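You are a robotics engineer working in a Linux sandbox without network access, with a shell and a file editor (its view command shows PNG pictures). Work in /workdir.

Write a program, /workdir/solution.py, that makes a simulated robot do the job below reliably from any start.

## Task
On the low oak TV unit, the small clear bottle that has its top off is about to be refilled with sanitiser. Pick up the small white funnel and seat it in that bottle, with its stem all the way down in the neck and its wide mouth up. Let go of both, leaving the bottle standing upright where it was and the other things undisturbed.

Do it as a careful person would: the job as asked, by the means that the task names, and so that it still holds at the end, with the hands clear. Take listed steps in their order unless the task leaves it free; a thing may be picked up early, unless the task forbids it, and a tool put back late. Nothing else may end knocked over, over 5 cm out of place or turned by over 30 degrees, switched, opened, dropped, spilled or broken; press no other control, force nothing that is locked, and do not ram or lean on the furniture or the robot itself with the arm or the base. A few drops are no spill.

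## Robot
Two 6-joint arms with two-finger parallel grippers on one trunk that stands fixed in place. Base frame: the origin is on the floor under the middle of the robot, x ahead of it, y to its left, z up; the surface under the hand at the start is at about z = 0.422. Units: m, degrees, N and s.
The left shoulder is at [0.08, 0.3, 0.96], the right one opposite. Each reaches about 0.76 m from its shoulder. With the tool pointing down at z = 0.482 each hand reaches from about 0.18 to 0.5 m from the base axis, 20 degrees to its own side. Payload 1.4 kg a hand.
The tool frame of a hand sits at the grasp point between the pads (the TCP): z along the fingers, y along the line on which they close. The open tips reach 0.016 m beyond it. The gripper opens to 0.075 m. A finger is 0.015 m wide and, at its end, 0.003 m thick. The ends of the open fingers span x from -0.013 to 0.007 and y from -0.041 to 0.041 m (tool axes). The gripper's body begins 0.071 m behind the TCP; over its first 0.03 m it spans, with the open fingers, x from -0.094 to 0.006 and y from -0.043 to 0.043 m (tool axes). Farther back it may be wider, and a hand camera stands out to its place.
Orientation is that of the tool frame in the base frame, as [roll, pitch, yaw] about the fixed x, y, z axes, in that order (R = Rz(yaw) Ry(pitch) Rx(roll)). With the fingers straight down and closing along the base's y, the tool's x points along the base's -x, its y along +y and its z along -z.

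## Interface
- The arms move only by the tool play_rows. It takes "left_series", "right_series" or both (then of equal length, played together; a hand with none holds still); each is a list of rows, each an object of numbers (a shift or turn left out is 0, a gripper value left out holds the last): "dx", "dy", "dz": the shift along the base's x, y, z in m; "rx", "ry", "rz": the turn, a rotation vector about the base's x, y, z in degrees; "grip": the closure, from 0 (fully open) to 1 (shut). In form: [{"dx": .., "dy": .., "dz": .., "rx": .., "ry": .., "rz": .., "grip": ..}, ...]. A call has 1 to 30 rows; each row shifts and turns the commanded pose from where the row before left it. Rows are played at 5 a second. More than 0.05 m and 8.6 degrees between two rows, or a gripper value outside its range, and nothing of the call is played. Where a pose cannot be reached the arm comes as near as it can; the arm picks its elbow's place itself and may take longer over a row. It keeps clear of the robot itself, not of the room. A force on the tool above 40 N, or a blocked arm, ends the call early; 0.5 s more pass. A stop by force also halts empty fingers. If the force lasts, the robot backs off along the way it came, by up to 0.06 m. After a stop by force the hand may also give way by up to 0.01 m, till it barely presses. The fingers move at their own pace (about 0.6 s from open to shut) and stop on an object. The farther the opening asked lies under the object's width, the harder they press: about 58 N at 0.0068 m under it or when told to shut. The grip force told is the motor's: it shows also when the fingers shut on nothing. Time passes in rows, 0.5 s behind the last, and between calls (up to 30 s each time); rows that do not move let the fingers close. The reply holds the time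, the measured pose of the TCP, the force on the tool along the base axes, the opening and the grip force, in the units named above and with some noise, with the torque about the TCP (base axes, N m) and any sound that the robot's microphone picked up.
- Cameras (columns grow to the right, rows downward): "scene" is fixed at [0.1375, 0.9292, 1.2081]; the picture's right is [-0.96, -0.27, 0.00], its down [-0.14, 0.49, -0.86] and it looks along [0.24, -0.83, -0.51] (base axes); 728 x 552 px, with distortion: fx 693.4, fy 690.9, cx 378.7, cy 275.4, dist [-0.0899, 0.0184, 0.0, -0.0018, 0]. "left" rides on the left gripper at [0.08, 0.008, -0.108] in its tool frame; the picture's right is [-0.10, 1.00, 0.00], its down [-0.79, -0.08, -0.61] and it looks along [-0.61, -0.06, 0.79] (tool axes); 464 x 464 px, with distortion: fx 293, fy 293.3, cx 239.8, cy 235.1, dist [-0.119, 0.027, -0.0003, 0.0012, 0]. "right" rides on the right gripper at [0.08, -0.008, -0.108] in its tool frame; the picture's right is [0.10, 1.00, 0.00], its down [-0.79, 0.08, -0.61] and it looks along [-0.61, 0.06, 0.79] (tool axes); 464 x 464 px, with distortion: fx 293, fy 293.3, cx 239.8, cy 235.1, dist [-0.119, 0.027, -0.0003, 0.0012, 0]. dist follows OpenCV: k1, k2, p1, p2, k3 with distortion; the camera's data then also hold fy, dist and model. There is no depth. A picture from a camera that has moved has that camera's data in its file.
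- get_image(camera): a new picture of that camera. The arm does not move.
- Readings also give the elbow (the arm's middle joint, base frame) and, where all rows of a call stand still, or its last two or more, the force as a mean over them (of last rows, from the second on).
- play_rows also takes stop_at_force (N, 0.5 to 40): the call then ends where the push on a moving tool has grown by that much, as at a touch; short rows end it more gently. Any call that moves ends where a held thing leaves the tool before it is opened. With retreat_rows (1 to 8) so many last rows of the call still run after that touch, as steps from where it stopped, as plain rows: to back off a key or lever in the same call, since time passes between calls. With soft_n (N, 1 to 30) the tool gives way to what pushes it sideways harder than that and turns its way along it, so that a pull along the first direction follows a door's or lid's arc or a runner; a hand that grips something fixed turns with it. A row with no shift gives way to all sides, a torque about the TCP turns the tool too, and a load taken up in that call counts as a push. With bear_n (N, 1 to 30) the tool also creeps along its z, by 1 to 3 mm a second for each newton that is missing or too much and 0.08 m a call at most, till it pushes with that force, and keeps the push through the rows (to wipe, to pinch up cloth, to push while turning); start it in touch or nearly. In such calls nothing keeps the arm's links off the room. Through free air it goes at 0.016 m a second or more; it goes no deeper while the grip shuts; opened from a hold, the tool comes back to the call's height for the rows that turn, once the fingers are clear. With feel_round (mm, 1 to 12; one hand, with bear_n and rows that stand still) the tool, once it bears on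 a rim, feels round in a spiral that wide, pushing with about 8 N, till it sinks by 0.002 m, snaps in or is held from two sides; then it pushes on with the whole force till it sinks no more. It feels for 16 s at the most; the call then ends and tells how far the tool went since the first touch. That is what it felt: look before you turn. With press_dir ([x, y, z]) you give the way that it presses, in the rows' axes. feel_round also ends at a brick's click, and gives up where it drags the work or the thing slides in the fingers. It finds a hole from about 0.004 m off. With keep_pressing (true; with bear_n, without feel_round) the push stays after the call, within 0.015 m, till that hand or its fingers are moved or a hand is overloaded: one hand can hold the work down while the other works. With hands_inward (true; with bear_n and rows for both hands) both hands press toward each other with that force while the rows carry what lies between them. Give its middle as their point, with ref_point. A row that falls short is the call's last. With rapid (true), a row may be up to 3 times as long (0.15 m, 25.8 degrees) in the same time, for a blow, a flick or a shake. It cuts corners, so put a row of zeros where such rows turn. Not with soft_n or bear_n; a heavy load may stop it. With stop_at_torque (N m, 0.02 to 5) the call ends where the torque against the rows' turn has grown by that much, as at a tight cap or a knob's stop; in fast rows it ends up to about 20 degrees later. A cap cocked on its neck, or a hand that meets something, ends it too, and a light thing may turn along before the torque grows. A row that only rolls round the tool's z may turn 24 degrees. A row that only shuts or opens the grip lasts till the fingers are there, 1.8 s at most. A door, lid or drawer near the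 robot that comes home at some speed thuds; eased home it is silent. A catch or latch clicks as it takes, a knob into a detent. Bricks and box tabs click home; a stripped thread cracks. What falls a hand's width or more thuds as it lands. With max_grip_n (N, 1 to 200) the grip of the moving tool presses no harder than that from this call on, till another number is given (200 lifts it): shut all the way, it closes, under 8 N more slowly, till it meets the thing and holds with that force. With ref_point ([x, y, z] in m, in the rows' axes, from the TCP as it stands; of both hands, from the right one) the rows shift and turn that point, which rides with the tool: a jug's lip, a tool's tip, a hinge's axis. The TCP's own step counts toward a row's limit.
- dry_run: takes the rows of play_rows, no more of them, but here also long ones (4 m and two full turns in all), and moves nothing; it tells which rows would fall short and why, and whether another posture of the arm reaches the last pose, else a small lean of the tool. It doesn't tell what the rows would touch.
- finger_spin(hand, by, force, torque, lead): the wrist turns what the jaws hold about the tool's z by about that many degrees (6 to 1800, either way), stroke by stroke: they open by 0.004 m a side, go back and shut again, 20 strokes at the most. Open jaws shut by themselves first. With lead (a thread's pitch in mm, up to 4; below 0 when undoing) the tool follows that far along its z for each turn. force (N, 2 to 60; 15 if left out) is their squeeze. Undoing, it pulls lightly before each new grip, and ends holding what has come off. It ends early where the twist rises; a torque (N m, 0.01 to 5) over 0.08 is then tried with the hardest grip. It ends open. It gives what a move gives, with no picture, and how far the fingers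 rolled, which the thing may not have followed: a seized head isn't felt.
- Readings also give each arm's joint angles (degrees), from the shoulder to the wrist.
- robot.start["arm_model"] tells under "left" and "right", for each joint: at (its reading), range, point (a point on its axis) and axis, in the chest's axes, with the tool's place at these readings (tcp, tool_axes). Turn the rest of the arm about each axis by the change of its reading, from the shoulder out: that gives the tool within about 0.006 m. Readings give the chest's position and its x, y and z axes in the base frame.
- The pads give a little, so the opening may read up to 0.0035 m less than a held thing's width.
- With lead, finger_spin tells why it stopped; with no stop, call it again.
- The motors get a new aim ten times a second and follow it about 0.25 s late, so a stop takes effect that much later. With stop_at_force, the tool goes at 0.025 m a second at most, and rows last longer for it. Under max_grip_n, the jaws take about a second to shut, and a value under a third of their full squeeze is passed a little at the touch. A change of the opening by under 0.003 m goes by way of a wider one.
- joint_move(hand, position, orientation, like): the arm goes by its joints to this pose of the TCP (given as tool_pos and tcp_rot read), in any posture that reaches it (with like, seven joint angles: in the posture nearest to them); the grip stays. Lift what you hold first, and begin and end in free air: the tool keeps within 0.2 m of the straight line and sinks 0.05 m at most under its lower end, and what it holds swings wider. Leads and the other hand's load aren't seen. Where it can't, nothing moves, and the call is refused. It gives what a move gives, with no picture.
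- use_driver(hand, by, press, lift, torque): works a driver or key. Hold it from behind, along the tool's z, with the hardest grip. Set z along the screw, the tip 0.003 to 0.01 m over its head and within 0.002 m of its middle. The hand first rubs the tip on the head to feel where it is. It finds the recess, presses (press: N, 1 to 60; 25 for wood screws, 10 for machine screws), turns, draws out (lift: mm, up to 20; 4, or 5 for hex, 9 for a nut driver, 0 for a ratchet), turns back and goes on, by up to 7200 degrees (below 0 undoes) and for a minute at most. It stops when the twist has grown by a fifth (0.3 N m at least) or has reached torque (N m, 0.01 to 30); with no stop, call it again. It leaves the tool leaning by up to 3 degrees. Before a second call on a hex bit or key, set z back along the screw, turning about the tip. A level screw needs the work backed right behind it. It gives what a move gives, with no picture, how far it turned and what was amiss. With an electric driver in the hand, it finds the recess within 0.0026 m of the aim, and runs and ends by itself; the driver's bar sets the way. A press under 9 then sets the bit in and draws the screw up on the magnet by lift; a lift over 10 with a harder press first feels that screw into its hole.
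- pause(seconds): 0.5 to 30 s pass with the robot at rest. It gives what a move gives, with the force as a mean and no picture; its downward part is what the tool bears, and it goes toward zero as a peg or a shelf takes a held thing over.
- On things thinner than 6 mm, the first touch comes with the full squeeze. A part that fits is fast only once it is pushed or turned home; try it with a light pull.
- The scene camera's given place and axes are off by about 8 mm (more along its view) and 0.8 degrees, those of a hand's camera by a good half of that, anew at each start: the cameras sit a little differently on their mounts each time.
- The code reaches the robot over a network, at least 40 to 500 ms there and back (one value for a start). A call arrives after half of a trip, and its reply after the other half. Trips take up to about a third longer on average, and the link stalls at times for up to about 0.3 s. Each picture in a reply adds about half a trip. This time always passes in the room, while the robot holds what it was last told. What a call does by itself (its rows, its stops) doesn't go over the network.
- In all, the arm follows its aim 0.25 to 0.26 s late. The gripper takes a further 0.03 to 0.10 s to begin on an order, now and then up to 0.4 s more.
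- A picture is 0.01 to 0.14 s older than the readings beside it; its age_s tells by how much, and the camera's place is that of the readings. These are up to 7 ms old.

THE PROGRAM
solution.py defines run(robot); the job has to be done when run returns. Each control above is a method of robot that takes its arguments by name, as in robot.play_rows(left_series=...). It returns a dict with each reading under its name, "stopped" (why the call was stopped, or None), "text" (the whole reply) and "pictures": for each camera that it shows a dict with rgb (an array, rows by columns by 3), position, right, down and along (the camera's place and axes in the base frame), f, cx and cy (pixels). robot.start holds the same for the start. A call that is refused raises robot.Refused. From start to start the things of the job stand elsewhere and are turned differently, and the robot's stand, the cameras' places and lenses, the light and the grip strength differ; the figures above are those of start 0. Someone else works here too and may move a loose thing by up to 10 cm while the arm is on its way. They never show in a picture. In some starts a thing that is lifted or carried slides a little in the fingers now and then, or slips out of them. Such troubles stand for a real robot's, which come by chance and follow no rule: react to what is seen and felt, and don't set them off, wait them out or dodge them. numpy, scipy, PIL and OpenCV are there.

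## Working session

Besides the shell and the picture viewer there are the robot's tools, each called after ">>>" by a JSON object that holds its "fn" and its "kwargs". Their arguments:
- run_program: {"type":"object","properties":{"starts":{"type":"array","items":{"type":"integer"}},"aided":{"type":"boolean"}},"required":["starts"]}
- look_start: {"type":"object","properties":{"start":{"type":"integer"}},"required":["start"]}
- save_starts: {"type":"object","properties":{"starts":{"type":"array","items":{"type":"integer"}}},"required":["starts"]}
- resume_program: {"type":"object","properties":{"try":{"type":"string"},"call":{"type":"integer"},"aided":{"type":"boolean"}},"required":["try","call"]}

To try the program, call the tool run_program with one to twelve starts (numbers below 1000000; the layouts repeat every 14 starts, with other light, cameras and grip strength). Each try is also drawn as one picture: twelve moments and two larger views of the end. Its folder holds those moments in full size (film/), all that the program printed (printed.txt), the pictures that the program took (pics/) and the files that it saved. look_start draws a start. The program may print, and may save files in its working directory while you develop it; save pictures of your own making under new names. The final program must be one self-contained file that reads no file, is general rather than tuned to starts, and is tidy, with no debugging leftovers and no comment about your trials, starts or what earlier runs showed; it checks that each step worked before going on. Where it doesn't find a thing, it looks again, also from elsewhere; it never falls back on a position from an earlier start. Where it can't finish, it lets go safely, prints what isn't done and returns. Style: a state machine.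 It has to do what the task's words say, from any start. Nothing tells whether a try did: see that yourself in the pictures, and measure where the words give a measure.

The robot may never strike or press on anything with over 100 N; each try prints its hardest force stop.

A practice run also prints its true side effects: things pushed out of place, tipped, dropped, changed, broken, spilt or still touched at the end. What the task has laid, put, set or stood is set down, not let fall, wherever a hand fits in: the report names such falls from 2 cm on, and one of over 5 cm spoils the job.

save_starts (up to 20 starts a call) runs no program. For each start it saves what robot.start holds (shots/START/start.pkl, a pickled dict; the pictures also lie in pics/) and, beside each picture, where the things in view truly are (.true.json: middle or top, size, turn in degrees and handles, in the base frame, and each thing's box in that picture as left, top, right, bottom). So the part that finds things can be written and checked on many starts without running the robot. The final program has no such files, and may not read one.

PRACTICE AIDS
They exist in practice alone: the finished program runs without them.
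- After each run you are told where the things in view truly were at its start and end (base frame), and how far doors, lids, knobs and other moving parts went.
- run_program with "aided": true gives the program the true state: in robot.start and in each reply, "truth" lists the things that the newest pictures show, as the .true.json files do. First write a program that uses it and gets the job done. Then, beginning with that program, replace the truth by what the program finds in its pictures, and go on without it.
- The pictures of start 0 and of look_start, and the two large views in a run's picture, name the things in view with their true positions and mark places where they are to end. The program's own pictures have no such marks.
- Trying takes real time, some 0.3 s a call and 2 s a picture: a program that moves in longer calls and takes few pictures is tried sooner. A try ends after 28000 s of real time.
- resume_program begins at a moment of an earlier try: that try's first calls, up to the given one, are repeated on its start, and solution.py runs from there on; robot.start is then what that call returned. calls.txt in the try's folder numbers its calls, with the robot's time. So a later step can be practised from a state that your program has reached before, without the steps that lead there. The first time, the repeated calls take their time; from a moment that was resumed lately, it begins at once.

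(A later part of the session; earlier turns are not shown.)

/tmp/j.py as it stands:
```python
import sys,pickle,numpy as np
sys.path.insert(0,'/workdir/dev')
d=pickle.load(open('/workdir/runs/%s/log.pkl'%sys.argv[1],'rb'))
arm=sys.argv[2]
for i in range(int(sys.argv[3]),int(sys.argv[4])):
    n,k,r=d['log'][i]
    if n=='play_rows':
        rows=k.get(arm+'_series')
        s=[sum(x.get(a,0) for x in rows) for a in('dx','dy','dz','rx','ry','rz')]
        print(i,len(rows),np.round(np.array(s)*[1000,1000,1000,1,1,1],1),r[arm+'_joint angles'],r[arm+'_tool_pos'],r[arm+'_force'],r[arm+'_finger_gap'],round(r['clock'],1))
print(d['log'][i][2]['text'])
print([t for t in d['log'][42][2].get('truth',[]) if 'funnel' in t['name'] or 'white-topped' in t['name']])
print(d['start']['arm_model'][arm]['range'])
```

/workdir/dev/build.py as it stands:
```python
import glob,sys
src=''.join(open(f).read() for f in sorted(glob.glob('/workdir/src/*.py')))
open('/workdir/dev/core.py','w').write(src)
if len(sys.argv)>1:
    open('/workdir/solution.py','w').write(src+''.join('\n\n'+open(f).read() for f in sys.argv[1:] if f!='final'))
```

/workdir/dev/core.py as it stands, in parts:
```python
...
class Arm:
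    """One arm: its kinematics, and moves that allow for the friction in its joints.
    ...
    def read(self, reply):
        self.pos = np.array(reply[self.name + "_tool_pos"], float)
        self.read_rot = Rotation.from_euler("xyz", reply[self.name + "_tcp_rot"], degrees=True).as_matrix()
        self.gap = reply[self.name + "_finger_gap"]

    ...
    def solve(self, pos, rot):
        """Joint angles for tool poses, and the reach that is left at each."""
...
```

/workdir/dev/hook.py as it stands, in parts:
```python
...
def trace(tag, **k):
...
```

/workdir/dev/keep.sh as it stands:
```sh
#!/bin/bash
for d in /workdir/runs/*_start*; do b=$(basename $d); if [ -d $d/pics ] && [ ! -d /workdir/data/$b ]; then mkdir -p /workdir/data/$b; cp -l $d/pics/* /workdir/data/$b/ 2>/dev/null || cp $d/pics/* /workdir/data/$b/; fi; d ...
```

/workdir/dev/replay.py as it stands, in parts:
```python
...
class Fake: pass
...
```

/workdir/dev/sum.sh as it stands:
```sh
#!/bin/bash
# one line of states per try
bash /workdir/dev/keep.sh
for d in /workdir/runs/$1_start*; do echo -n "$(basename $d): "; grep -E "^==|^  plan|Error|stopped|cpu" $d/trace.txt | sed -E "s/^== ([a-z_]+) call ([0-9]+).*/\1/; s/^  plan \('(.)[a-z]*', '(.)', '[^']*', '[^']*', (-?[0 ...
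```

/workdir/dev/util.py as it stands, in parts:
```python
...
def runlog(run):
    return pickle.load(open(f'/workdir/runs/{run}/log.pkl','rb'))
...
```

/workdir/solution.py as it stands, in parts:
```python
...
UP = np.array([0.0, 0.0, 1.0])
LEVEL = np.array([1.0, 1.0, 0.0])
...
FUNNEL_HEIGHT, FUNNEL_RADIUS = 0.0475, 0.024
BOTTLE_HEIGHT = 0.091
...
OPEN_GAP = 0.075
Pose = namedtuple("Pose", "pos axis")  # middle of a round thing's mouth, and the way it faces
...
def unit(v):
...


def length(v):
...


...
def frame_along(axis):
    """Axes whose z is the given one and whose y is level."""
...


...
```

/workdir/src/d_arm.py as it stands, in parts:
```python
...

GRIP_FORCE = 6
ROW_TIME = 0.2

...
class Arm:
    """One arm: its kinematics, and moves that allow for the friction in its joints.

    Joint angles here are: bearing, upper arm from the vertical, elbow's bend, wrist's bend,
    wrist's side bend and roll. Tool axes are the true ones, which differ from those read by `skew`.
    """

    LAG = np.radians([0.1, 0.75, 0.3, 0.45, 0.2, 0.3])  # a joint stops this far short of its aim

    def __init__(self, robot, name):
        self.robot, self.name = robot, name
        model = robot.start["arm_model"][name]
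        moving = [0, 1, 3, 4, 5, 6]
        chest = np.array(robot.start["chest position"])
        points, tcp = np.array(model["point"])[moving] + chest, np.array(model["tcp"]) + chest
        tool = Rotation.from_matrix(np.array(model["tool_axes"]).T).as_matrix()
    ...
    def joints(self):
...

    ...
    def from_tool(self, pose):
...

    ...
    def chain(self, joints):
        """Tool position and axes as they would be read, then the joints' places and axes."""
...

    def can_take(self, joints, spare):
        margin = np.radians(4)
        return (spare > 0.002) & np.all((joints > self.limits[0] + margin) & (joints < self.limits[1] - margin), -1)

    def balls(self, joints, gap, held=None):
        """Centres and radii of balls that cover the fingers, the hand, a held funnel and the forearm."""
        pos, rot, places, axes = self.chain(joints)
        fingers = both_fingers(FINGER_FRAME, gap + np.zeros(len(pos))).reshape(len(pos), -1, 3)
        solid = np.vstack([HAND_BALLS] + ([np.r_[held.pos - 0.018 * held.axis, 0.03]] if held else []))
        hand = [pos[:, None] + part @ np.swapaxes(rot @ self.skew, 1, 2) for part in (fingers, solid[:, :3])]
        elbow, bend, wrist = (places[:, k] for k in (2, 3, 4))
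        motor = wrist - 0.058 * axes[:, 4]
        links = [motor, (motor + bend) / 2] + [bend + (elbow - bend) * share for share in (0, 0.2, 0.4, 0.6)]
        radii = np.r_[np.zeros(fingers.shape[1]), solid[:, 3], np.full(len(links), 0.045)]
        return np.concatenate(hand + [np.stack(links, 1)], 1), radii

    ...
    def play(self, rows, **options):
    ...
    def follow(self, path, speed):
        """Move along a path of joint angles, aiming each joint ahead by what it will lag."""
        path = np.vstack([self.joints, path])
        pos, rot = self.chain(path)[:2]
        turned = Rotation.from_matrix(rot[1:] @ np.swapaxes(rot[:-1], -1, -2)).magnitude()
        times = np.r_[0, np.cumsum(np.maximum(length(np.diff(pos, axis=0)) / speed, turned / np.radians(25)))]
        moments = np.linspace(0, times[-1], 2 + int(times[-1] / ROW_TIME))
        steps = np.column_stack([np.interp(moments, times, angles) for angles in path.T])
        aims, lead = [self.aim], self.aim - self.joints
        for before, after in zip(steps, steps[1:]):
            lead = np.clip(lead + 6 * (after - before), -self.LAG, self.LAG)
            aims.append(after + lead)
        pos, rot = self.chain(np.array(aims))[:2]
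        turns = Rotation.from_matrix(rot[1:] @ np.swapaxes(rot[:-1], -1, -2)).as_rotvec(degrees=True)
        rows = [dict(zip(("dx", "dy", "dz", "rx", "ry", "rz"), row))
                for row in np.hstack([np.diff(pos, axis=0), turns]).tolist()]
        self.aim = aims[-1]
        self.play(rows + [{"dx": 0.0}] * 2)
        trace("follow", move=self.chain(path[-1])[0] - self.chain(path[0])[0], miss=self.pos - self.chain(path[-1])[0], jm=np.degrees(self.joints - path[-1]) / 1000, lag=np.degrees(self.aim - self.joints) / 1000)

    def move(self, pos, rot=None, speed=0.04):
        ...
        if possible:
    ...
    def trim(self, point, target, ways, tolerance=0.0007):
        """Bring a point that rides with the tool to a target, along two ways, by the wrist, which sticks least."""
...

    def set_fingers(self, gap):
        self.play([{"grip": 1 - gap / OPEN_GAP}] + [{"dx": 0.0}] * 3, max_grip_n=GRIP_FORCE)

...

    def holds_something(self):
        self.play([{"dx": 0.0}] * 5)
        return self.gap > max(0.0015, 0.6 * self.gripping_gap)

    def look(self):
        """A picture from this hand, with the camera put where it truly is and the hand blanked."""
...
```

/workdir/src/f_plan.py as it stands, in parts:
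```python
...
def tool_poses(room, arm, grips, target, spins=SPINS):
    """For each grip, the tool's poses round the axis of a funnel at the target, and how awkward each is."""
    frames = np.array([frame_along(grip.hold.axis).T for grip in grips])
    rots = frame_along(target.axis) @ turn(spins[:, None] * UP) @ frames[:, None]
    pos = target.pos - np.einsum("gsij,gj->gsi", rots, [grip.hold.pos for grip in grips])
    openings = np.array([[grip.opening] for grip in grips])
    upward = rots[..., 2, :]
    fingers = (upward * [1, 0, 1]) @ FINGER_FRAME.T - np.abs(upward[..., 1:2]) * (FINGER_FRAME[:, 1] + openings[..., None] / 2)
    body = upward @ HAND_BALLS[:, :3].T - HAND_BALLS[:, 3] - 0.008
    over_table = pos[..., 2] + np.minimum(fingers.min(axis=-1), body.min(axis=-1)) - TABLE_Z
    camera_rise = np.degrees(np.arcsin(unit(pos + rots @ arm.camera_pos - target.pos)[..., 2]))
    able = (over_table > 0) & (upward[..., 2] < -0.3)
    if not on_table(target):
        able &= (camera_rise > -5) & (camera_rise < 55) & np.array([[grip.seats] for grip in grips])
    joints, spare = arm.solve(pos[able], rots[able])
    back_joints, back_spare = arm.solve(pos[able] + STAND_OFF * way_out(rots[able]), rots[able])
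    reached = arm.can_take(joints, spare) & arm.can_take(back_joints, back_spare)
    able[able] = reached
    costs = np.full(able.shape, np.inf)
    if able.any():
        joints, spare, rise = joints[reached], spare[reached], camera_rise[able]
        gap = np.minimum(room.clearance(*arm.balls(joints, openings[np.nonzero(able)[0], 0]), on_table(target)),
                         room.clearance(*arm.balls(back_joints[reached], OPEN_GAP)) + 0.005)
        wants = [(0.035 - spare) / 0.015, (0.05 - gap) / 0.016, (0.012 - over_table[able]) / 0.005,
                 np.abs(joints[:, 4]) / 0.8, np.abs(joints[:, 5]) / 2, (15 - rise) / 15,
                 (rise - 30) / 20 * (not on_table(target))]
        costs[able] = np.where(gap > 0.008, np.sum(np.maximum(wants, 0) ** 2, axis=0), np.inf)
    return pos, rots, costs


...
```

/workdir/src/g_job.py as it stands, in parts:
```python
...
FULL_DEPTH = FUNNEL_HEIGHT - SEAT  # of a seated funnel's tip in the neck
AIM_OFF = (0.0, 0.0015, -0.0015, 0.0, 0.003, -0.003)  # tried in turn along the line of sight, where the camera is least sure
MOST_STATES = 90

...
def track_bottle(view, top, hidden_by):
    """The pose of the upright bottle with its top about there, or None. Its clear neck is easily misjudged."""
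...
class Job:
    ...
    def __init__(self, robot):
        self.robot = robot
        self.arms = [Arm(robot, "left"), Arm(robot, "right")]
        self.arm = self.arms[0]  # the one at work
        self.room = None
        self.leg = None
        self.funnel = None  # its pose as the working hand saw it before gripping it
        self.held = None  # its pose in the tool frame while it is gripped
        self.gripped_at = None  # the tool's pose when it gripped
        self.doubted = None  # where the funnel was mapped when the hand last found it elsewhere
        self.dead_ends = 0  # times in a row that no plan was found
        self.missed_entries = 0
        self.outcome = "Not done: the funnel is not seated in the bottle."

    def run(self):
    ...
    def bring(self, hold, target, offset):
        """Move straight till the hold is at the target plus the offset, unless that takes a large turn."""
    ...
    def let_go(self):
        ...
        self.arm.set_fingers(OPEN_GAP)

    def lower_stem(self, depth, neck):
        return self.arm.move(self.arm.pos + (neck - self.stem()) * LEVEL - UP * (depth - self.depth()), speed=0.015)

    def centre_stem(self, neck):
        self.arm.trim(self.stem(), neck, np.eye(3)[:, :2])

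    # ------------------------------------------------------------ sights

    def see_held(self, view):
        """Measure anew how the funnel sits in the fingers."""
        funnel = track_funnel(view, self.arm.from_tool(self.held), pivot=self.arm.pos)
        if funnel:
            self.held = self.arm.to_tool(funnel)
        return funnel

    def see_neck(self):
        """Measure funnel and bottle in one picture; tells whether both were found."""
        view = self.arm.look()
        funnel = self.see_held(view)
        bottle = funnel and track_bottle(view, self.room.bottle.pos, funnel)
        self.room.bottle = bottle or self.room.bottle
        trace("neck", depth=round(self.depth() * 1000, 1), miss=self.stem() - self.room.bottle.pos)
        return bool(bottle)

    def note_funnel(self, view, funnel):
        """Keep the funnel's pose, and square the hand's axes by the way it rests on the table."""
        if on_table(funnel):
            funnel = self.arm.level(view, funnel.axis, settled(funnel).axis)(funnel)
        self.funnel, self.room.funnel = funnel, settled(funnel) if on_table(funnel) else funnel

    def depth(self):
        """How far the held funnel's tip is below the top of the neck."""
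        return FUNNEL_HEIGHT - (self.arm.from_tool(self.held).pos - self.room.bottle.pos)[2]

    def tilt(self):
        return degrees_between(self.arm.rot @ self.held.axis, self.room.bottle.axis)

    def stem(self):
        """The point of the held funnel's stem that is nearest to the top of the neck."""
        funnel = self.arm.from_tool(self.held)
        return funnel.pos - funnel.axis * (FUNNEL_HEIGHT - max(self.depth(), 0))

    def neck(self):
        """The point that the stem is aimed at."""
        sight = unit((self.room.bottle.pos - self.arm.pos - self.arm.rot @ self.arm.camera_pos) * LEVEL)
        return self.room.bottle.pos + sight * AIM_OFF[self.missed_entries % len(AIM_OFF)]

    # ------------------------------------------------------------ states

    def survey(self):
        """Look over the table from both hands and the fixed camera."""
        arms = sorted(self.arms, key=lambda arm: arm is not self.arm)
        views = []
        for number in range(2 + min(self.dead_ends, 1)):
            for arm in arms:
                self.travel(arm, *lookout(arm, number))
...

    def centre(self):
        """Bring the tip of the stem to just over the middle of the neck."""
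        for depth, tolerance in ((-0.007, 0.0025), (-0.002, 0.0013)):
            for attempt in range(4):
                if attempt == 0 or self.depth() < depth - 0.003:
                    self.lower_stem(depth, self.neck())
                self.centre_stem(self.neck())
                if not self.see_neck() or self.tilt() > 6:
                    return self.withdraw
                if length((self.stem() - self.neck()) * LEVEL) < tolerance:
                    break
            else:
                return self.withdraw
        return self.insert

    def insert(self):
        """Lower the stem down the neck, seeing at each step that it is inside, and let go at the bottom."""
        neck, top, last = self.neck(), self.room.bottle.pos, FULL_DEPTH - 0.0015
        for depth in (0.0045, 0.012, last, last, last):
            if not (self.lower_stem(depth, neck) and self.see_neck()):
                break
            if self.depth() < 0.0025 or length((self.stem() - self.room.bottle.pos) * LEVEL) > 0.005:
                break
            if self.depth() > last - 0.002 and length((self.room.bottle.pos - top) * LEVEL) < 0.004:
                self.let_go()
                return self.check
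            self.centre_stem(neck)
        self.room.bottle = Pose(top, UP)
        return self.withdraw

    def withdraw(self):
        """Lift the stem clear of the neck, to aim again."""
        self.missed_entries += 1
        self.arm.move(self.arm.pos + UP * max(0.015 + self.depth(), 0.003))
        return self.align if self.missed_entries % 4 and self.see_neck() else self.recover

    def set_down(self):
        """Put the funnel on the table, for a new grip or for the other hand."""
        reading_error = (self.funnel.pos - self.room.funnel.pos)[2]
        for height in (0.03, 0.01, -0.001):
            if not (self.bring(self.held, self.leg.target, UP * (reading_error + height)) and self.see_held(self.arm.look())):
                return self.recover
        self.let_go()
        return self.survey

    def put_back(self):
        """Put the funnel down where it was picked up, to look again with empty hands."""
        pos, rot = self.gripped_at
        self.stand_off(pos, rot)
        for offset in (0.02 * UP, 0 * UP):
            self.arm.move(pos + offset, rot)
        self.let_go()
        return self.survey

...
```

View /tmp/o.png

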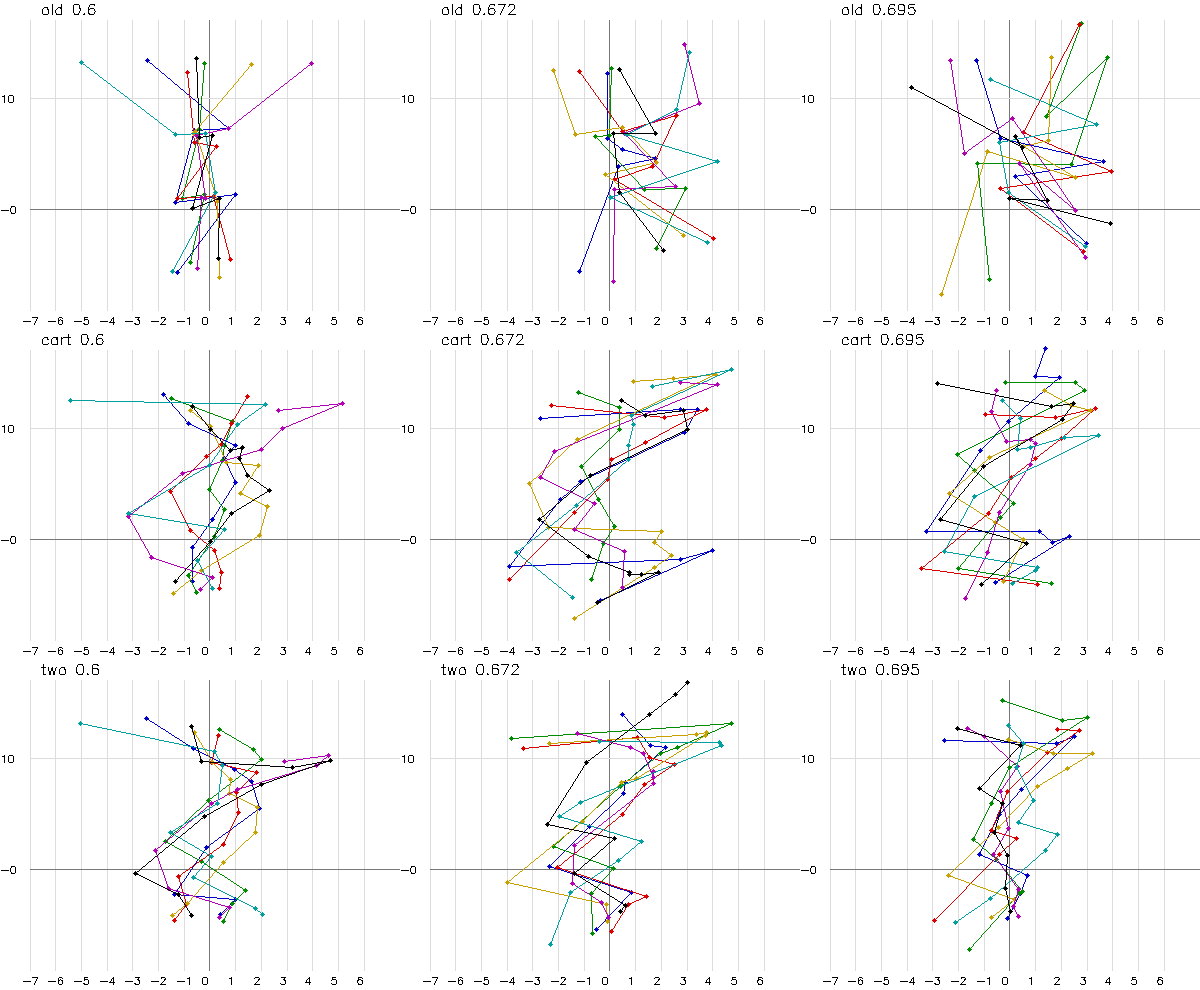

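```bash
cd /workdir
cd dev; python3 - <<'E'
from replay import *
L=runlog('011_start39'); r=Fake(); r.start=dict(L['start']); r.start['pictures']={c:dict(p,rgb=np.zeros((8,8,3),np.uint8)) for c,p in L['start']['pictures'].items()}
for name,calls in(('right',(111,113,120,127,129)),('left',(160,164,166,168))):
    a=Arm(r,name); print(np.degrees(a.limits))
    for c in calls:
        a.read(L['log'][c-1][2]); q,s=a.solve(a.pos,a.rot); print(c,a.pos*1000,np.degrees(q),s*1000)
E
```

```text
[[-148.   -88.   -11.8  -74.2  -88.  -118. ]
 [ 173.   118.   161.2  101.8   88.   118. ]]
111 [386.7  -0.6 527.9] [ 51.6  88.8  56.1  32.5  -9.1 -87.7] 60.62758714709599
113 [394.7  -6.6 468.7] [ 49.2 104.4  34.9  40.1  -6.3 -87. ] 23.720123945201234
120 [393.9  -4.  466.6] [ 50.4 103.7  38.6  34.2  -8.8 -84.8] 29.042355914321803
127 [396.9  -7.6 464.5] [ 46.8 104.8  33.5  40.4  -0.7 -83.5] 21.886135686107423
129 [395.4  -8.  445.8] [ 47.1 111.2  24.   43.8  -1.  -82.7] 11.272242764334583
[[-173.   -88.   -11.8  -74.2  -88.  -118. ]
 [ 148.   118.   161.2  101.8   88.   118. ]]
160 [459.  -15.9 528.7] [-41.5  88.7  70.2 -22.9  11.5  -6.7] 93.87355692829486
164 [456.1 -24.4 521.1] [-42.4  90.7  67.9 -23.   11.   -5.9] 87.90553151591052
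166 [467.6 -32.8 490.1] [-42.2  99.2  55.4 -19.4  10.8  -5.6] 59.15033515917412
168 [475.4 -35.7 463.1] [-41.8 107.1  43.4 -15.3  10.7  -5.5] 36.57447829890209
```

```bash
cd /workdir; cp -r src /tmp/src_ctx4; mkdir -p dev/old; cp -r src dev/old/src_ctx5a; python3 - <<'E'
def edit(p,*pairs):
    p='/workdir/src/'+p; s=open(p).read()
    for a,b in pairs:
        if isinstance(a,tuple):
            i=s.index(a[0]); j=s.index(a[1],i); s=s[:i]+b+s[j:]
        else:
            assert s.count(a)==1,(s.count(a),a); s=s.replace(a,b)
    open(p,'w').write(s)
open('/workdir/dev/ed.py','w').write('''def edit(p,*pairs):
    p='/workdir/src/'+p; s=open(p).read()
    for a,b in pairs:
        if isinstance(a,tuple):
            i=s.index(a[0]); j=s.index(a[1],i); s=s[:i]+b+s[j:]
        else:
            assert s.count(a)==1,(s.count(a),a); s=s.replace(a,b)
    open(p,'w').write(s)
''')
edit('d_arm.py',
("GRIP_FORCE = 6\n","CLOSING_FORCE, HOLDING_FORCE = 6, 12\n"),
("[0.1, 0.75, 0.3, 0.45, 0.2, 0.3]","[0.1, 0.8, 0.38, 0.45, 0.2, 0.3]"),
(("    def can_take","    def balls"),'''    def can_take(self, joints, spare, with_reserve=False):
        least, margin = (0.004, np.radians(4.5)) if with_reserve else (-0.002, np.radians(1.3))
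        return (spare > least) & np.all((joints > self.limits[0] + margin) & (joints < self.limits[1] - margin), -1)

'''),
("""        aims, lead = [self.aim], self.aim - self.joints
""","""        aims, lead = [self.aim], (self.aim - self.joints) * (path[-1] != path[0])
"""),
(("    def set_fingers","    def holds_something"),'''    def swing(self, point):
        """How a point that rides with the tool moves for each radian of the shoulder."""
        places, axes = self.chain(self.joints)[2:]
        return np.cross(axes[1], point - places[1])

    def swing_down(self, point, drop):
        """Lower such a point by the shoulder alone: however that joint sticks, the point keeps to its arc."""
        self.follow(self.joints + [0, -drop / self.swing(point)[2], 0, 0, 0, 0], 0.02)

    def set_fingers(self, gap):
        self.play([{"grip": 1 - gap / OPEN_GAP}] + [{"dx": 0.0}] * 3, max_grip_n=CLOSING_FORCE)

    def shut(self):
        self.set_fingers(0.0)
        self.play([{"dx": 0.0}] * 3)
        self.play([{"grip": 1.0}] + [{"dx": 0.0}] * 3, max_grip_n=HOLDING_FORCE)
        self.gripping_gap = self.gap

'''))
edit('f_plan.py',
("arm.can_take(joints, spare) & arm.can_take(back_joints, back_spare)","arm.can_take(joints, spare, True) & arm.can_take(back_joints, back_spare, True)"),
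("np.abs(joints[:, 4]) / 0.8,","(joints[:, 1] - arm.limits[1, 1]) / 0.08 + 2.5, np.abs(joints[:, 4]) / 0.8,"),
)
edit('g_job.py',
(("AIM_OFF = ","MOST_STATES"),'''HOVER, ENTRY = 0.007, 0.005  # how far over the neck the stem's tip begins its swing, and how far inside it ends it
AIM_OFF = (0.0005, 0.0005, -0.001, 0.002)  # tried in turn, in the direction of the swing
'''),
("""        self.missed_entries = 0
""","""        self.missed_entries = 0
        self.range_error = 0.0  # how much too far off the camera takes the neck to be, compared with the stem
"""),
(("    def lower_stem","    # ------------------------------------------------------------ sights"),""),
(("        bottle = funnel and track_bottle(view, self.room.bottle.pos, funnel)","    def note_funnel"),'''        bottle = funnel and track_bottle(view, self.room.bottle.pos, funnel)
        self.room.bottle = bottle or self.room.bottle
        trace("neck", depth=round(self.depth() * 1000, 1), miss=self.stem() - self.neck())
        return bool(bottle)

'''),
(("    def depth(self)","    def tilt"),'''    def sight(self):
        return unit(self.room.bottle.pos - self.arm.pos - self.arm.rot @ self.arm.camera_pos)

    def neck(self):
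        """The middle of the bottle's mouth."""
        return self.room.bottle.pos - self.range_error * self.sight()

    def depth(self):
        """How far the held funnel's tip is below the top of the neck."""
        funnel = self.arm.from_tool(self.held)
        return (self.neck() - funnel.pos + FUNNEL_HEIGHT * funnel.axis) @ self.room.bottle.axis

'''),
(("    def neck(self):\n        \"\"\"The point","    # ------------------------------------------------------------ states"),""),
("""        room.bottle = bottle
        return self.choose if elsewhere""","""        room.bottle, self.range_error = bottle, 0.0
        return self.choose if elsewhere"""),
(("    def centre(self)","    def set_down"),'''    def centre(self):
        """Put the tip of the stem on the arc along which the shoulder will swing it into the neck."""
        arm = self.arm
        for attempt in range(7):
            way = unit(arm.swing(self.stem()))
            across = frame_along(way)[:, :2]
            aim = self.neck() - unit(way * LEVEL) * AIM_OFF[self.missed_entries % len(AIM_OFF)]
            miss = length((aim - self.stem()) @ across)
            trace("centre", miss=(aim - self.stem()) @ across)
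            if miss > 0.003 or not 0.0025 < -self.depth() < HOVER + 0.005:
                arm.move(arm.pos + aim + way * HOVER / way[2] - self.stem(), speed=0.02)
            elif miss < 0.0006 + 0.0001 * attempt:
                return self.enter
            if self.depth() < -0.0025:
                arm.trim(self.stem(), aim, across, 0.0004)
            if not self.see_neck() or self.tilt() > 7:
                break
        return self.withdraw

    def enter(self):
        """Swing the tip into the neck. If it lands on the rim instead, that tells the neck's true distance."""
        self.mouth = self.neck()
        self.arm.swing_down(self.stem(), ENTRY - self.depth())
        if not self.see_neck():
            return self.withdraw
        if self.stem_is_inside():
            return self.insert
        if self.depth() < 0.0025:
            rim_says = self.range_error + self.depth() / (self.sight() @ self.room.bottle.axis)
            self.range_error = np.clip(rim_says, -0.006, 0.006)
            trace("range", error=round(self.range_error * 1000, 1))
        return self.withdraw

    def insert(self):
        """Lower the stem down the neck, seeing at each step that it is inside, and let go at the bottom."""
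        arm, last = self.arm, FULL_DEPTH - 0.0015
        for depth in (0.013, last, last, last):
            moved = arm.move(arm.pos + (self.mouth - self.stem()) * LEVEL - UP * (depth - self.depth()), speed=0.015)
            if not (moved and self.see_neck() and self.stem_is_inside()):
                break
            if self.depth() > last - 0.002 and length((self.neck() - self.mouth) * LEVEL) < 0.004:
                self.let_go()
                return self.check
            arm.trim(self.stem(), self.mouth, np.eye(3)[:, :2], 0.0018)
        return self.withdraw

    def withdraw(self):
        """Lift the stem clear of the neck, to aim again."""
        self.missed_entries += 1
        self.arm.move(self.arm.pos + UP * max(0.011 + self.depth(), 0.003))
        self.room.bottle = Pose(self.room.bottle.pos - (self.room.bottle.axis - UP) * BOTTLE_HEIGHT, UP)
        if self.missed_entries % 5 == 0 or not self.see_neck():
            return self.recover
        return self.centre if self.tilt() < 4 else self.align

'''),
("""    def stem(self):""","""    def stem_is_inside(self):
        return self.depth() > 0.0025 and length((self.stem() - self.neck()) * LEVEL) < 0.006

    def stem(self):"""),
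("""        self.missed_entries = 0
""","""        self.mouth = None  # where the bottle's mouth was before the stem touched it
        self.missed_entries = 0
"""),
(("        for height in (0.03, 0.01, -0.001):","    def put_back"),'''        for height in (0.03, 0.008):
            offset = UP * (reading_error + height)
            if not (self.bring(self.held, self.leg.target, offset) and self.see_held(self.arm.look())):
                return self.put_back if self.arm.holds_something() else self.recover
        self.bring(self.held, self.leg.target, UP * (reading_error - 0.001))
        self.let_go()
        return self.survey

'''),
)
E
python3 dev/build.py dev/hook.py; python3 -c "import ast;ast.parse(open('/workdir/solution.py').read())"; grep -n "def neck" -A3 src/g_job.py
```

```text
201:    def neck(self):
202-        """The middle of the bottle's mouth."""
203-        return self.room.bottle.pos - self.range_error * self.sight()
204-
```

>>> {"fn": "run_program", "kwargs": {"starts": [6,27,39,16], "aided": true}}

```text
start 6: the program ran to its end; ended at 253 s after 117 calls; force stops 0; side effects: none; picture: runs/014_start6/film.png
truly, at the start (base frame, m): small funnel middle [0.473, 0.064, 0.445], turned 59.0 degrees; small white-topped spray bottle middle [0.414, -0.107, 0.467], turned -81.0 degrees; large black pump head middle [0.373, -0.193, 0.654], slid to -0.0 (shut 0.0, open 0.014); large black pump top middle [0.37, -0.199, 0.531], turned 165.0 degrees; large black-topped pump bottle middle [0.37, -0.199, 0.52], turned 165.0 degrees; small pink pump middle [0.529, -0.04, 0.533], slid to -0.0 (shut 0.0, open 0.006); pink pump top middle [0.525, -0.037, 0.474], turned -41.0 degrees; pink spray button middle [0.587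, 0.022, 0.533], slid to -0.0 (shut 0.0, open 0.005); clear spray cover middle [0.587, 0.022, 0.529], turned -35.0 degrees; small pink-topped lotion bottle middle [0.525, -0.037, 0.467], turned -41.0 degrees; pink spray top middle [0.587, 0.022, 0.475], turned -35.0 degrees; small pink-topped spray bottle middle [0.587, 0.022, 0.467], turned -35.0 degrees
truly, at the end (base frame, m): small funnel middle [0.414, -0.107, 0.515], turned 141.0 degrees; small white-topped spray bottle middle [0.414, -0.107, 0.467], turned -81.0 degrees; large black pump head middle [0.373, -0.193, 0.654], slid to -0.0 (shut 0.0, open 0.014); large black pump top middle [0.37, -0.199, 0.531], turned 165.0 degrees; large black-topped pump bottle middle [0.37, -0.199, 0.52], turned 165.0 degrees; small pink pump middle [0.529, -0.04, 0.533], slid to -0.0 (shut 0.0, open 0.006)
truly, parts that move: large black pump head slides from 0 (shut) to 14 (open) mm: -0 at the start, -0 to -0 on the way, -0 at the end; small pink pump slides from 0 (shut) to 6 (open) mm: -0 at the start, -0 to -0 on the way, -0 at the end; pink spray button slides from 0 (shut) to 5 (open) mm: -0 at the start, -0 to -0 on the way, -0 at the end; white spray button slides from 0 (shut) to 5 (open) mm: -0 at the start, -0 to -0 on the way, -0 at the end
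Done: the funnel is seated in the bottle.

start 27: the program ran to its end; ended at 265 s after 126 calls; force stops 0; side effects: none; picture: runs/014_start27/film.png
truly, at the start (base frame, m): small funnel middle [0.504, 0.022, 0.445], turned 142.0 degrees; small white-topped spray bottle middle [0.639, -0.097, 0.467], turned -24.0 degrees; large black pump head middle [0.444, -0.193, 0.654], slid to -0.0 (shut 0.0, open 0.014); large black pump top middle [0.441, -0.199, 0.531], turned 165.0 degrees; large black-topped pump bottle middle [0.441, -0.199, 0.52], turned 165.0 degrees; small pink pump middle [0.6, -0.04, 0.533], slid to -0.0 (shut 0.0, open 0.006); pink pump top middle [0.596, -0.037, 0.474], turned -41.0 degrees; small pink-topped lotion bottle middle [0.596, -0.037, 0.467], turned -41.0 degrees; pink spray button middle [0.658, 0.022, 0.533], slid to -0.0 (shut 0.0, open 0.005); clear spray cover middle [0.658, 0.022, 0.529], turned -35.0 degrees; pink spray top middle [0.658, 0.022, 0.475], turned -35.0 degrees
truly, at the end (base frame, m): small funnel middle [0.639, -0.098, 0.515], turned 164.0 degrees; small white-topped spray bottle middle [0.639, -0.098, 0.467], turned -24.0 degrees; large black pump head middle [0.444, -0.193, 0.654], slid to -0.0 (shut 0.0, open 0.014); large black pump top middle [0.441, -0.199, 0.531], turned 165.0 degrees; large black-topped pump bottle middle [0.441, -0.199, 0.52], turned 165.0 degrees
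truly, parts that move: large black pump head slides from 0 (shut) to 14 (open) mm: -0 at the start, -0 to -0 on the way, -0 at the end; small pink pump slides from 0 (shut) to 6 (open) mm: -0 at the start, -0 to -0 on the way, -0 at the end; pink spray button slides from 0 (shut) to 5 (open) mm: -0 at the start, -0 to -0 on the way, -0 at the end; white spray button slides from 0 (shut) to 5 (open) mm: -0 at the start, -0 to -0 on the way, -0 at the end
Done: the funnel is seated in the bottle.

start 39: the program ran to its end; ended at 573 s after 191 calls; force stops 0; side effects: unit white spray tipped; funnel tipped; unit white spray was pushed out of place; picture: runs/014_start39/film.png
truly, at the start (base frame, m): small funnel middle [0.426, 0.028, 0.445], turned -70.0 degrees; small white-topped spray bottle middle [0.626, -0.129, 0.467], turned -176.0 degrees; large black pump head middle [0.409, -0.158, 0.654], slid to -0.0 (shut 0.0, open 0.014); large black pump top middle [0.405, -0.163, 0.531], turned 165.0 degrees; small pink pump middle [0.565, -0.005, 0.533], slid to -0.0 (shut 0.0, open 0.006); pink spray button middle [0.623, 0.057, 0.533], slid to -0.0 (shut 0.0, open 0.005); clear spray cover middle [0.623, 0.057, 0.529], turned -35.0 degrees; pink pump top middle [0.561, -0.001, 0.474], turned -41.0 degrees; pink spray top middle [0.623, 0.057, 0.475], turned -35.0 degrees; small pink-topped lotion bottle middle [0.561, -0.001, 0.467], turned -41.0 degrees; small pink-topped spray bottle middle [0.623, 0.057, 0.467], turned -35.0 degrees; large black-topped pump bottle middle [0.405, -0.163, 0.52], turned 165.0 degrees; white spray button middle [0.725, 0.092, 0.432], slid to -0.0 (shut 0.0, open 0.005); clear spray cover middle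 [0.728, 0.089, 0.432], turned -135.0 degrees; white spray top middle [0.766, 0.05, 0.436], turned -135.0 degrees
truly, at the end (base frame, m): small funnel middle [0.497, -0.167, 0.435], turned -55.0 degrees; small white-topped spray bottle middle [0.577, -0.148, 0.438], turned 105.0 degrees; large black pump head middle [0.409, -0.158, 0.654], slid to -0.0 (shut 0.0, open 0.014); large black pump top middle [0.405, -0.163, 0.531], turned 165.0 degrees; large black-topped pump bottle middle [0.405, -0.163, 0.52], turned 165.0 degrees
truly, parts that move: large black pump head slides from 0 (shut) to 14 (open) mm: -0 at the start, -0 to -0 on the way, -0 at the end; small pink pump slides from 0 (shut) to 6 (open) mm: -0 at the start, -0 to -0 on the way, -0 at the end; pink spray button slides from 0 (shut) to 5 (open) mm: -0 at the start, -0 to -0 on the way, -0 at the end; white spray button slides from 0 (shut) to 5 (open) mm: -0 at the start, -0 to -0 on the way, -0 at the end
Not done: the funnel is not seated in the bottle, as the open bottle was not found.

start 16: the program ran to its end; ended at 275 s after 128 calls; force stops 0; side effects: none; picture: runs/014_start16/film.png
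truly, at the start (base frame, m): small funnel middle [0.53, 0.112, 0.445], turned 147.0 degrees; small white-topped spray bottle middle [0.621, -0.085, 0.467], turned 98.0 degrees; large black pump head middle [0.409, -0.158, 0.654], slid to -0.0 (shut 0.0, open 0.014); large black pump top middle [0.405, -0.163, 0.531], turned 165.0 degrees; large black-topped pump bottle middle [0.405, -0.163, 0.52], turned 165.0 degrees; small pink pump middle [0.565, -0.005, 0.533], slid to -0.0 (shut 0.0, open 0.006); pink pump top middle [0.561, -0.001, 0.474], turned -41.0 degrees; small pink-topped lotion bottle middle [0.561, -0.001, 0.467], turned -41.0 degrees; pink spray button middle [0.623, 0.057, 0.533], slid to -0.0 (shut 0.0, open 0.005); clear spray cover middle [0.623, 0.057, 0.529], turned -35.0 degrees; pink spray top middle [0.623, 0.057, 0.475], turned -35.0 degrees; small pink-topped spray bottle middle [0.623, 0.057, 0.467], turned -35.0 degrees
truly, at the end (base frame, m): small funnel middle [0.62, -0.085, 0.515], turned 111.0 degrees; small white-topped spray bottle middle [0.62, -0.085, 0.467], turned 98.0 degrees; large black pump head middle [0.409, -0.158, 0.654], slid to -0.0 (shut 0.0, open 0.014); large black pump top middle [0.405, -0.163, 0.531], turned 165.0 degrees; large black-topped pump bottle middle [0.405, -0.163, 0.52], turned 165.0 degrees
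truly, parts that move: large black pump head slides from 0 (shut) to 14 (open) mm: -0 at the start, -0 to -0 on the way, -0 at the end; small pink pump slides from 0 (shut) to 6 (open) mm: -0 at the start, -0 to -0 on the way, -0 at the end; pink spray button slides from 0 (shut) to 5 (open) mm: -0 at the start, -0 to -0 on the way, -0 at the end; white spray button slides from 0 (shut) to 5 (open) mm: -0 at the start, -0 to -0 on the way, -0 at the end
Done: the funnel is seated in the bottle.
```

```bash
cd /workdir; bash dev/sum.sh 014; for s in 6 27; do grep -vE "^  follow" runs/014_start$s/trace.txt | sed -n '/^== centre/,/^== check/p' | grep -vE "track B" | sed -E 's/ d\[[^]]*\]//; s/ gap .*held/ held/' | cut -c1-120 | head -40; done
```

```text
014_start16: survey choose (lA38>469) approach reach (lA38>469) grip carry set_down survey choose (rA46>538) approach reach (rA38>538) grip carry align centre enter insert check finish cpu 90 t=269
014_start27: survey choose (rB18>538) approach reach (rA42>538) grip carry align centre withdraw align centre withdraw centre enter insert check finish cpu 116 t=260
014_start39: survey choose (rA46>538) approach reach (rA46>538) grip carry put_back survey choose (rB8>538) approach reach (rB8>538) grip carry align centre withdraw align centre enter insert check survey choose (none) survey choose (none) survey choose (none) survey choose (none) give_up cpu 233 t=541
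014_start6: survey choose (lA46>538) approach reach (lA46>538) survey choose (lB8>538) approach reach (lB8>538) grip carry align centre enter insert check finish cpu 81 t=244
== centre call 62 t=168 left [408.8 -84.9 577.3] held [0.4 -19.6 15.6]<yaw -104 tilt 151>
  centre miss [11.2 1.3]
  #69 track F 0.79 [416.0 -114.0 564.5][0.3 0.4]  TF[419, -109, 543] t1 TB[414, -107] t0
  neck depth -6.0 miss [4.6 -2.5 6.0]
  centre miss [0.4 1.0]
  #75 track F 0.80 [414.3 -111.8 561.2][-0.3 1.2]  TF[416, -108, 539] t1 TB[414, -107] t0
  neck depth -2.0 miss [2.9 -2.0 2.0]
  centre miss [-1.0 0.3]
  #82 track F 0.83 [411.1 -109.1 558.8][0.0 0.8]  TF[413, -105, 537] t1 TB[414, -107] t0
  neck depth 0.1 miss [-0.4 1.0 -0.0]
  centre miss [1.1 0.5]
  #89 track F 0.81 [411.7 -109.0 558.7][-0.4 1.2]  TF[414, -106, 537] t1 TB[414, -107] t0
  neck depth 0.5 miss [0.4 0.7 0.0]
  centre miss [0.5 0.8]
  #95 track F 0.81 [412.3 -110.5 560.7][-0.2 1.0]  TF[415, -106, 539] t1 TB[414, -107] t0
  neck depth -1.9 miss [1.5 -0.0 1.9]
  centre miss [0.7 0.9]
  #102 track F 0.82 [414.6 -112.8 563.3][-0.4 1.5]  TF[417, -109, 542] t1 TB[414, -107] t0
  neck depth -4.6 miss [3.4 -3.0 4.6]
  centre miss [0.0 -0.2]
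== enter call 102 t=217 left [413.3 -88.2 567.1] held [0.4 -19.6 15.4]<yaw -104 tilt 151>
  #104 track F 0.80 [409.4 -107.9 555.2][0.3 1.1]  TF[412, -105, 534] t1 TB[413, -107] t0
  neck depth 3.6 miss [-1.2 0.9 -0.0]
== insert call 104 t=219 left [408.2 -83.4 559.1] held [0.5 -19.6 15.3]<yaw -104 tilt 151>
  #106 track F 0.72 [409.9 -109.6 546.8][0.3 1.1]  TF[413, -106, 526] t1 TB[414, -107] t0
  neck depth 11.5 miss [-0.7 0.6 -0.0]
  #111 track F 0.69 [412.2 -111.5 538.0][0.9 1.2]  TF[415, -107, 518] t1 TB[414, -107] t0
  neck depth 20.3 miss [1.0 -0.6 -0.0]
== check call 115 t=244 left [406.3 -59.5 615.9] held None
== centre call 39 t=103 right [628.1 -101.8 581.7] held [-6.7 0.2 11.2]<yaw 180 tilt 139>
  centre miss [10.7 -0.6]
  #46 track F 0.78 [637.4 -93.3 564.7][0.3 -1.0]  TF[637, -96, 537] t1 TB[639, -97] t0
  neck depth -0.4 miss [-2.8 1.5 0.4]
  centre miss [2.5 2.2]
  #53 track F 0.77 [635.3 -96.6 558.2][0.8 -0.8]  TF[634, -100, 530] t2 TB[637, -98] t3
  neck depth 6.3 miss [-1.3 -1.2 -0.1]
  centre miss [1.6 -0.8]
  #55 track F 0.75 [640.6 -94.8 564.6][1.1 -0.9]  TF[639, -98, 538] t2 TB[639, -98] t0
  neck depth -1.8 miss [-0.4 -0.7 1.8]
  centre miss [1.9 -0.6]
  #59 track F 0.74 [642.4 -95.0 565.0][1.1 -1.0]  TF[640, -98, 538] t2 TB[639, -98] t0
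  neck depth -1.2 miss [-0.1 -0.8 1.2]
  centre miss [1.4 -0.8]
  #62 track F 0.76 [645.5 -93.6 567.5][2.6 0.9]  TF[641, -99, 540] t4 TB[639, -98] t0
  neck depth -4.1 miss [0.8 -2.0 4.1]
  centre miss [2.6 -2.1]
  #69 track F 0.76 [637.9 -93.5 553.5][2.8 0.7]  TF[634, -99, 527] t4 TB[637, -98] t3
  neck depth 10.2 miss [-0.1 -0.7 -0.1]
  centre miss [0.6 -0.6]
  #71 track F 0.79 [642.6 -92.0 561.7][3.1 0.7]  TF[639, -98, 536] t4 TB[639, -98] t0
  neck depth 0.2 miss [-1.8 -0.9 0.0]
== withdraw call 71 t=159 right [634.1 -102.6 566.0] held [-7.3 0.3 12.2]<yaw -180 tilt 136>
  #73 track F 0.77 [638.6 -96.6 570.6][5.3 2.8]  TF[636, -99, 542] t5 TB[639, -98] t0
  neck depth -6.6 miss [-7.4 -5.2 6.6]
== align call 73 t=164 right [631.8 -104.8 573.7] held [-6.1 0.1 9.3]<yaw 180 tilt 133>
  #75 track F 0.82 [643.6 -92.7 592.4][-1.9 -1.7]  TF[645, -95, 563] t1 TB[639, -98] t0
  neck depth -27.1 miss [6.2 2.3 27.1]
  #77 track F 0.73 [638.9 -94.5 580.6][-0.6 -0.3]  TF[641, -99, 553] t1 TB[639, -98] t0
  neck depth -16.9 miss [1.3 -2.1 17.0]
== centre call 77 t=171 right [631.0 -104.3 584.0] held [-6.6 0.4 11.2]<yaw 180 tilt 136>
  centre miss [9.7 -2.3]
  #84 track F 0.79 [642.0 -93.8 574.5][2.3 1.3]  TF[643, -95, 545] t1 TB[639, -98] t0
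  neck depth -10.6 miss [1.0 -1.5 10.6]
  centre miss [6.2 -1.7]
  #91 track F 0.76 [643.8 -92.1 564.5][-0.6 -1.5]  TF[644, -94, 537] t1 TB[639, -97] t0
  neck depth -0.6 miss [4.0 2.5 0.6]
  centre miss [-2.9 1.5]
  #93 track F 0.75 [641.0 -94.2 565.2][0.5 -1.1]  TF[640, -97, 537] t1 TB[639, -98] t0
  neck depth -0.5 miss [0.3 0.4 0.5]
```

```bash
cd /workdir; sed -n '/^== carry/,/^== survey/p' runs/014_start39/trace.txt | grep -v follow | head -8 | cut -c1-150; echo; sed -n '/^== enter/,/^== survey/p' runs/014_start39/trace.txt | cut -c1-150; python3 /tmp/j.py 014_start39 right 112 128 | head -14 | cut -c1-200
```

```text
== carry call 33 t=92 right [419.0 26.9 481.0] gap 45.9 held [-4.3 0.0 5.5]<yaw 179 tilt 133>
  #35 track F 0.92 [587.1 -120.3 615.9][-1.7 2.3] d[-2.1 0.7 0.5]  TF[585, -123, 598] t1 TB[626, -129] t0
  #35 find_near B 0.00 None d  TF[585, -123, 598] t1 TB[626, -129] t0
== put_back call 35 t=102 right [582.7 -118.6 616.0] gap 44.7 held [-3.2 -0.1 3.5]<yaw 177 tilt 136>
== survey call 42 t=123 right [387.3 4.7 533.7] gap 75.1 held None
== carry call 75 t=216 right [403.7 9.4 484.5] gap 4.5 held [-0.1 -20.3 15.7]<yaw -102 tilt 153>
  #78 track F 0.91 [606.5 -137.6 618.9][0.1 0.8] d[-0.4 -0.4 0.7]  TF[607, -136, 600] t1 TB[626, -129] t0
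  #78 find_near B 0.89 [624.2 -131.2 504.3][2.4 0.6] d[-6.6 5.6 -8.7]  TF[607, -136, 600] t1 TB[626, -129] t0

== enter call 111 t=279 right [605.1 -123.6 564.4] gap 3.6 held [1.6 -20.9 15.7]<yaw -115 tilt 155>
  follow move [-6.5 -2.8 -9.6] miss [-0.7 0.4 -0.9] jm [0.1 -0.2 0.7 -0.6 0.0 -0.1] lag [-0.1 1.0 -0.7 0.6 -0.0 0.1]
  #113 track F 0.84 [622.5 -129.6 547.8][-1.2 -0.3] d[-0.1 -0.1 0.2]  TF[623, -131, 529] t1 TB[625, -130] t1
  #113 track B 0.90 [625.8 -127.7 506.1][-1.2 -0.1] d[-2.4 0.5 -0.0]  TF[623, -131, 529] t1 TB[625, -130] t1
  neck depth 5.8 miss [-2.4 -1.7 -0.1]
== insert call 113 t=285 right [597.4 -125.9 553.6] gap 3.6 held [1.6 -20.9 15.4]<yaw -114 tilt 155>
  follow move [4.8 1.2 -7.2] miss [-5.7 -2.5 -6.2] jm [-0.1 0.7 -0.3 0.7 0.2 -0.0] lag [-0.0 0.1 -0.1 -0.3 0.0 -0.3]
  #115 track F 0.80 [620.9 -130.7 534.4][-2.2 -0.0] d[-0.0 -0.1 0.4]  TF[619, -133, 516] t2 TB[623, -132] t4
  #115 track B 0.91 [622.9 -129.8 506.7][-4.3 -1.6] d[-2.9 -2.1 0.6]  TF[619, -133, 516] t2 TB[623, -132] t4
  neck depth 19.7 miss [-0.9 -0.9 -0.1]
  follow move [5.4 2.2 1.8] miss [-0.6 -0.7 -2.0] jm [-0.1 -0.7 2.2 -1.8 0.1 -0.1] lag [0.1 0.7 -2.2 1.3 -0.2 0.1]
  follow move [0.5 0.6 -0.8] miss [-0.8 -0.6 -1.2] jm [0.0 -0.7 1.9 -1.4 -0.1 -0.1] lag [0.1 1.5 -2.2 1.8 -0.1 0.4]
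  #118 track F 0.79 [624.6 -129.2 533.4][-6.2 -0.4] d[-0.3 -0.5 0.6]  TF[625, -132, 515] t5 TB[625, -131] t1
  #118 track B 0.92 [627.7 -128.0 505.7][-0.6 -1.0] d[4.8 1.7 -1.0]  TF[625, -132, 515] t5 TB[625, -131] t1
  neck depth 19.6 miss [-0.1 -1.0 -0.1]
  follow move [-8.2 4.0 20.0] miss [-9.3 -5.8 -10.6] jm [-0.2 0.4 1.6 -0.7 0.2 -0.0] lag [0.3 -1.2 -1.2 0.2 -0.4 0.3]
  follow move [-12.6 -3.3 58.6] miss [-0.3 -3.1 -2.8] jm [-0.3 0.1 0.5 -0.7 0.2 -0.3] lag [0.4 -0.9 -0.1 0.3 -0.4 0.6]
== check call 122 t=304 right [567.8 -133.9 602.5] gap 74.7 held None
  #123 find_near B 0.00 None d  TF[497, -167, 435] t67 TB[577, -148] t90
  check funnel None bottle None
  follow move [2.1 0.5 -9.8] miss [-1.9 -1.9 0.0] jm [-0.2 -0.2 0.2 0.6 0.2 -0.1] lag [0.1 1.0 -0.6 -0.1 -0.2 0.0]
  #125 find_near B 0.00 None d  TF[497, -167, 435] t67 TB[577, -148] t90
  check funnel None bottle None
  follow move [2.1 0.5 -9.8] miss [-2.9 -2.2 -2.1] jm [-0.1 -0.2 0.9 -0.4 0.1 -0.3] lag [0.0 1.0 -1.3 0.8 -0.1 0.0]
  #127 find_near B 0.00 None d  TF[497, -167, 435] t67 TB[577, -148] t90
  check funnel None bottle None
  follow move [2.0 0.5 -9.8] miss [-2.0 -1.7 -1.2] jm [-0.1 0.1 -0.1 0.6 0.2 -0.1] lag [0.0 0.7 -0.3 -0.2 -0.1 -0.2]
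== survey call 128 t=310 right [565.4 -136.9 569.4] gap 74.7 held None
113 5 [ 4.3  1.4 -7.2 -0.  -0.   0.3] [23.2, 106.0, 0.0, 25.7, 26.7, 95.3, -57.4] [0.5965, -0.1272, 0.5402] [3.0, 2.4, -2.1] 0.0036 287.4
115 4 [ 5.3  3.1  2.5  0.5 -1.6 -0.3] [23.2, 105.2, 0.0, 28.2, 23.2, 95.4, -57.4] [0.6007, -0.1253, 0.54] [-2.3, -0.9, 1.2] 0.0036 289.7
116 3 [-7.  -2.4 -9.4 -0.3  0.9 -0.1] [23.3, 105.5, 0.0, 28.1, 22.9, 95.5, -57.4] [0.6004, -0.1253, 0.538] [0.4, 0.5, 0.9] 0.0036 291.2
118 4 [0. 0. 0. 0. 0. 0.] [23.3, 105.8, 0.0, 27.4, 23.7, 95.5, -57.4] [0.5991, -0.1255, 0.5375] [-0.5, -0.2, 1.2] 0.0216 296.8
119 5 [-1.   7.4 30.7  0.6 -1.4 -0. ] [23.8, 96.7, 0.0, 44.8, 16.8, 95.6, -56.7] [0.5816, -0.1273, 0.5469] [-3.5, -2.0, -1.3] 0.0216 298.6
120 10 [-22.6  -9.5  47.7  -0.4   1.3  -0.1] [23.8, 81.2, 0.0, 64.9, 12.2, 95.5, -56.7] [0.5687, -0.1337, 0.6027] [5.6, 2.1, -2.1] 0.0216 301.5
121 4 [0. 0. 0. 0. 0. 0.] [23.8, 81.1, 0.0, 65.1, 12.0, 95.6, -56.4] [0.5678, -0.1339, 0.6025] [4.3, 2.0, -3.9] 0.0747 303.6
123 4 [ -6.8  -6.3 -25.1  -0.7   1.6  -0. ] [23.7, 83.2, 0.0, 62.8, 12.8, 95.6, -56.4] [0.5674, -0.1347, 0.5924] [-4.9, -1.7, 2.7] 0.0747 305.9
125 4 [-0.3 -1.6 -9.8 -0.2  0.6  0.1] [23.6, 85.4, 0.0, 61.1, 12.7, 95.6, -56.6] [0.566, -0.1361, 0.5805] [-4.4, -2.6, 3.0] 0.0747 308.2
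127 4 [ -1.7  -1.2 -12.   -0.1   0.4   0.1] [23.6, 88.0, 0.0, 58.1, 13.8, 95.6, -56.6] [0.5654, -0.1369, 0.5694] [-5.0, -1.1, 3.0] 0.0747 310.5
clock: 310.5
left_tool_pos: [0.3109, 0.332, 0.8001]
left_tcp_rot: [179.7, -1.1, 144.9]
left_force: [1.1, -0.2, -0.3]
```

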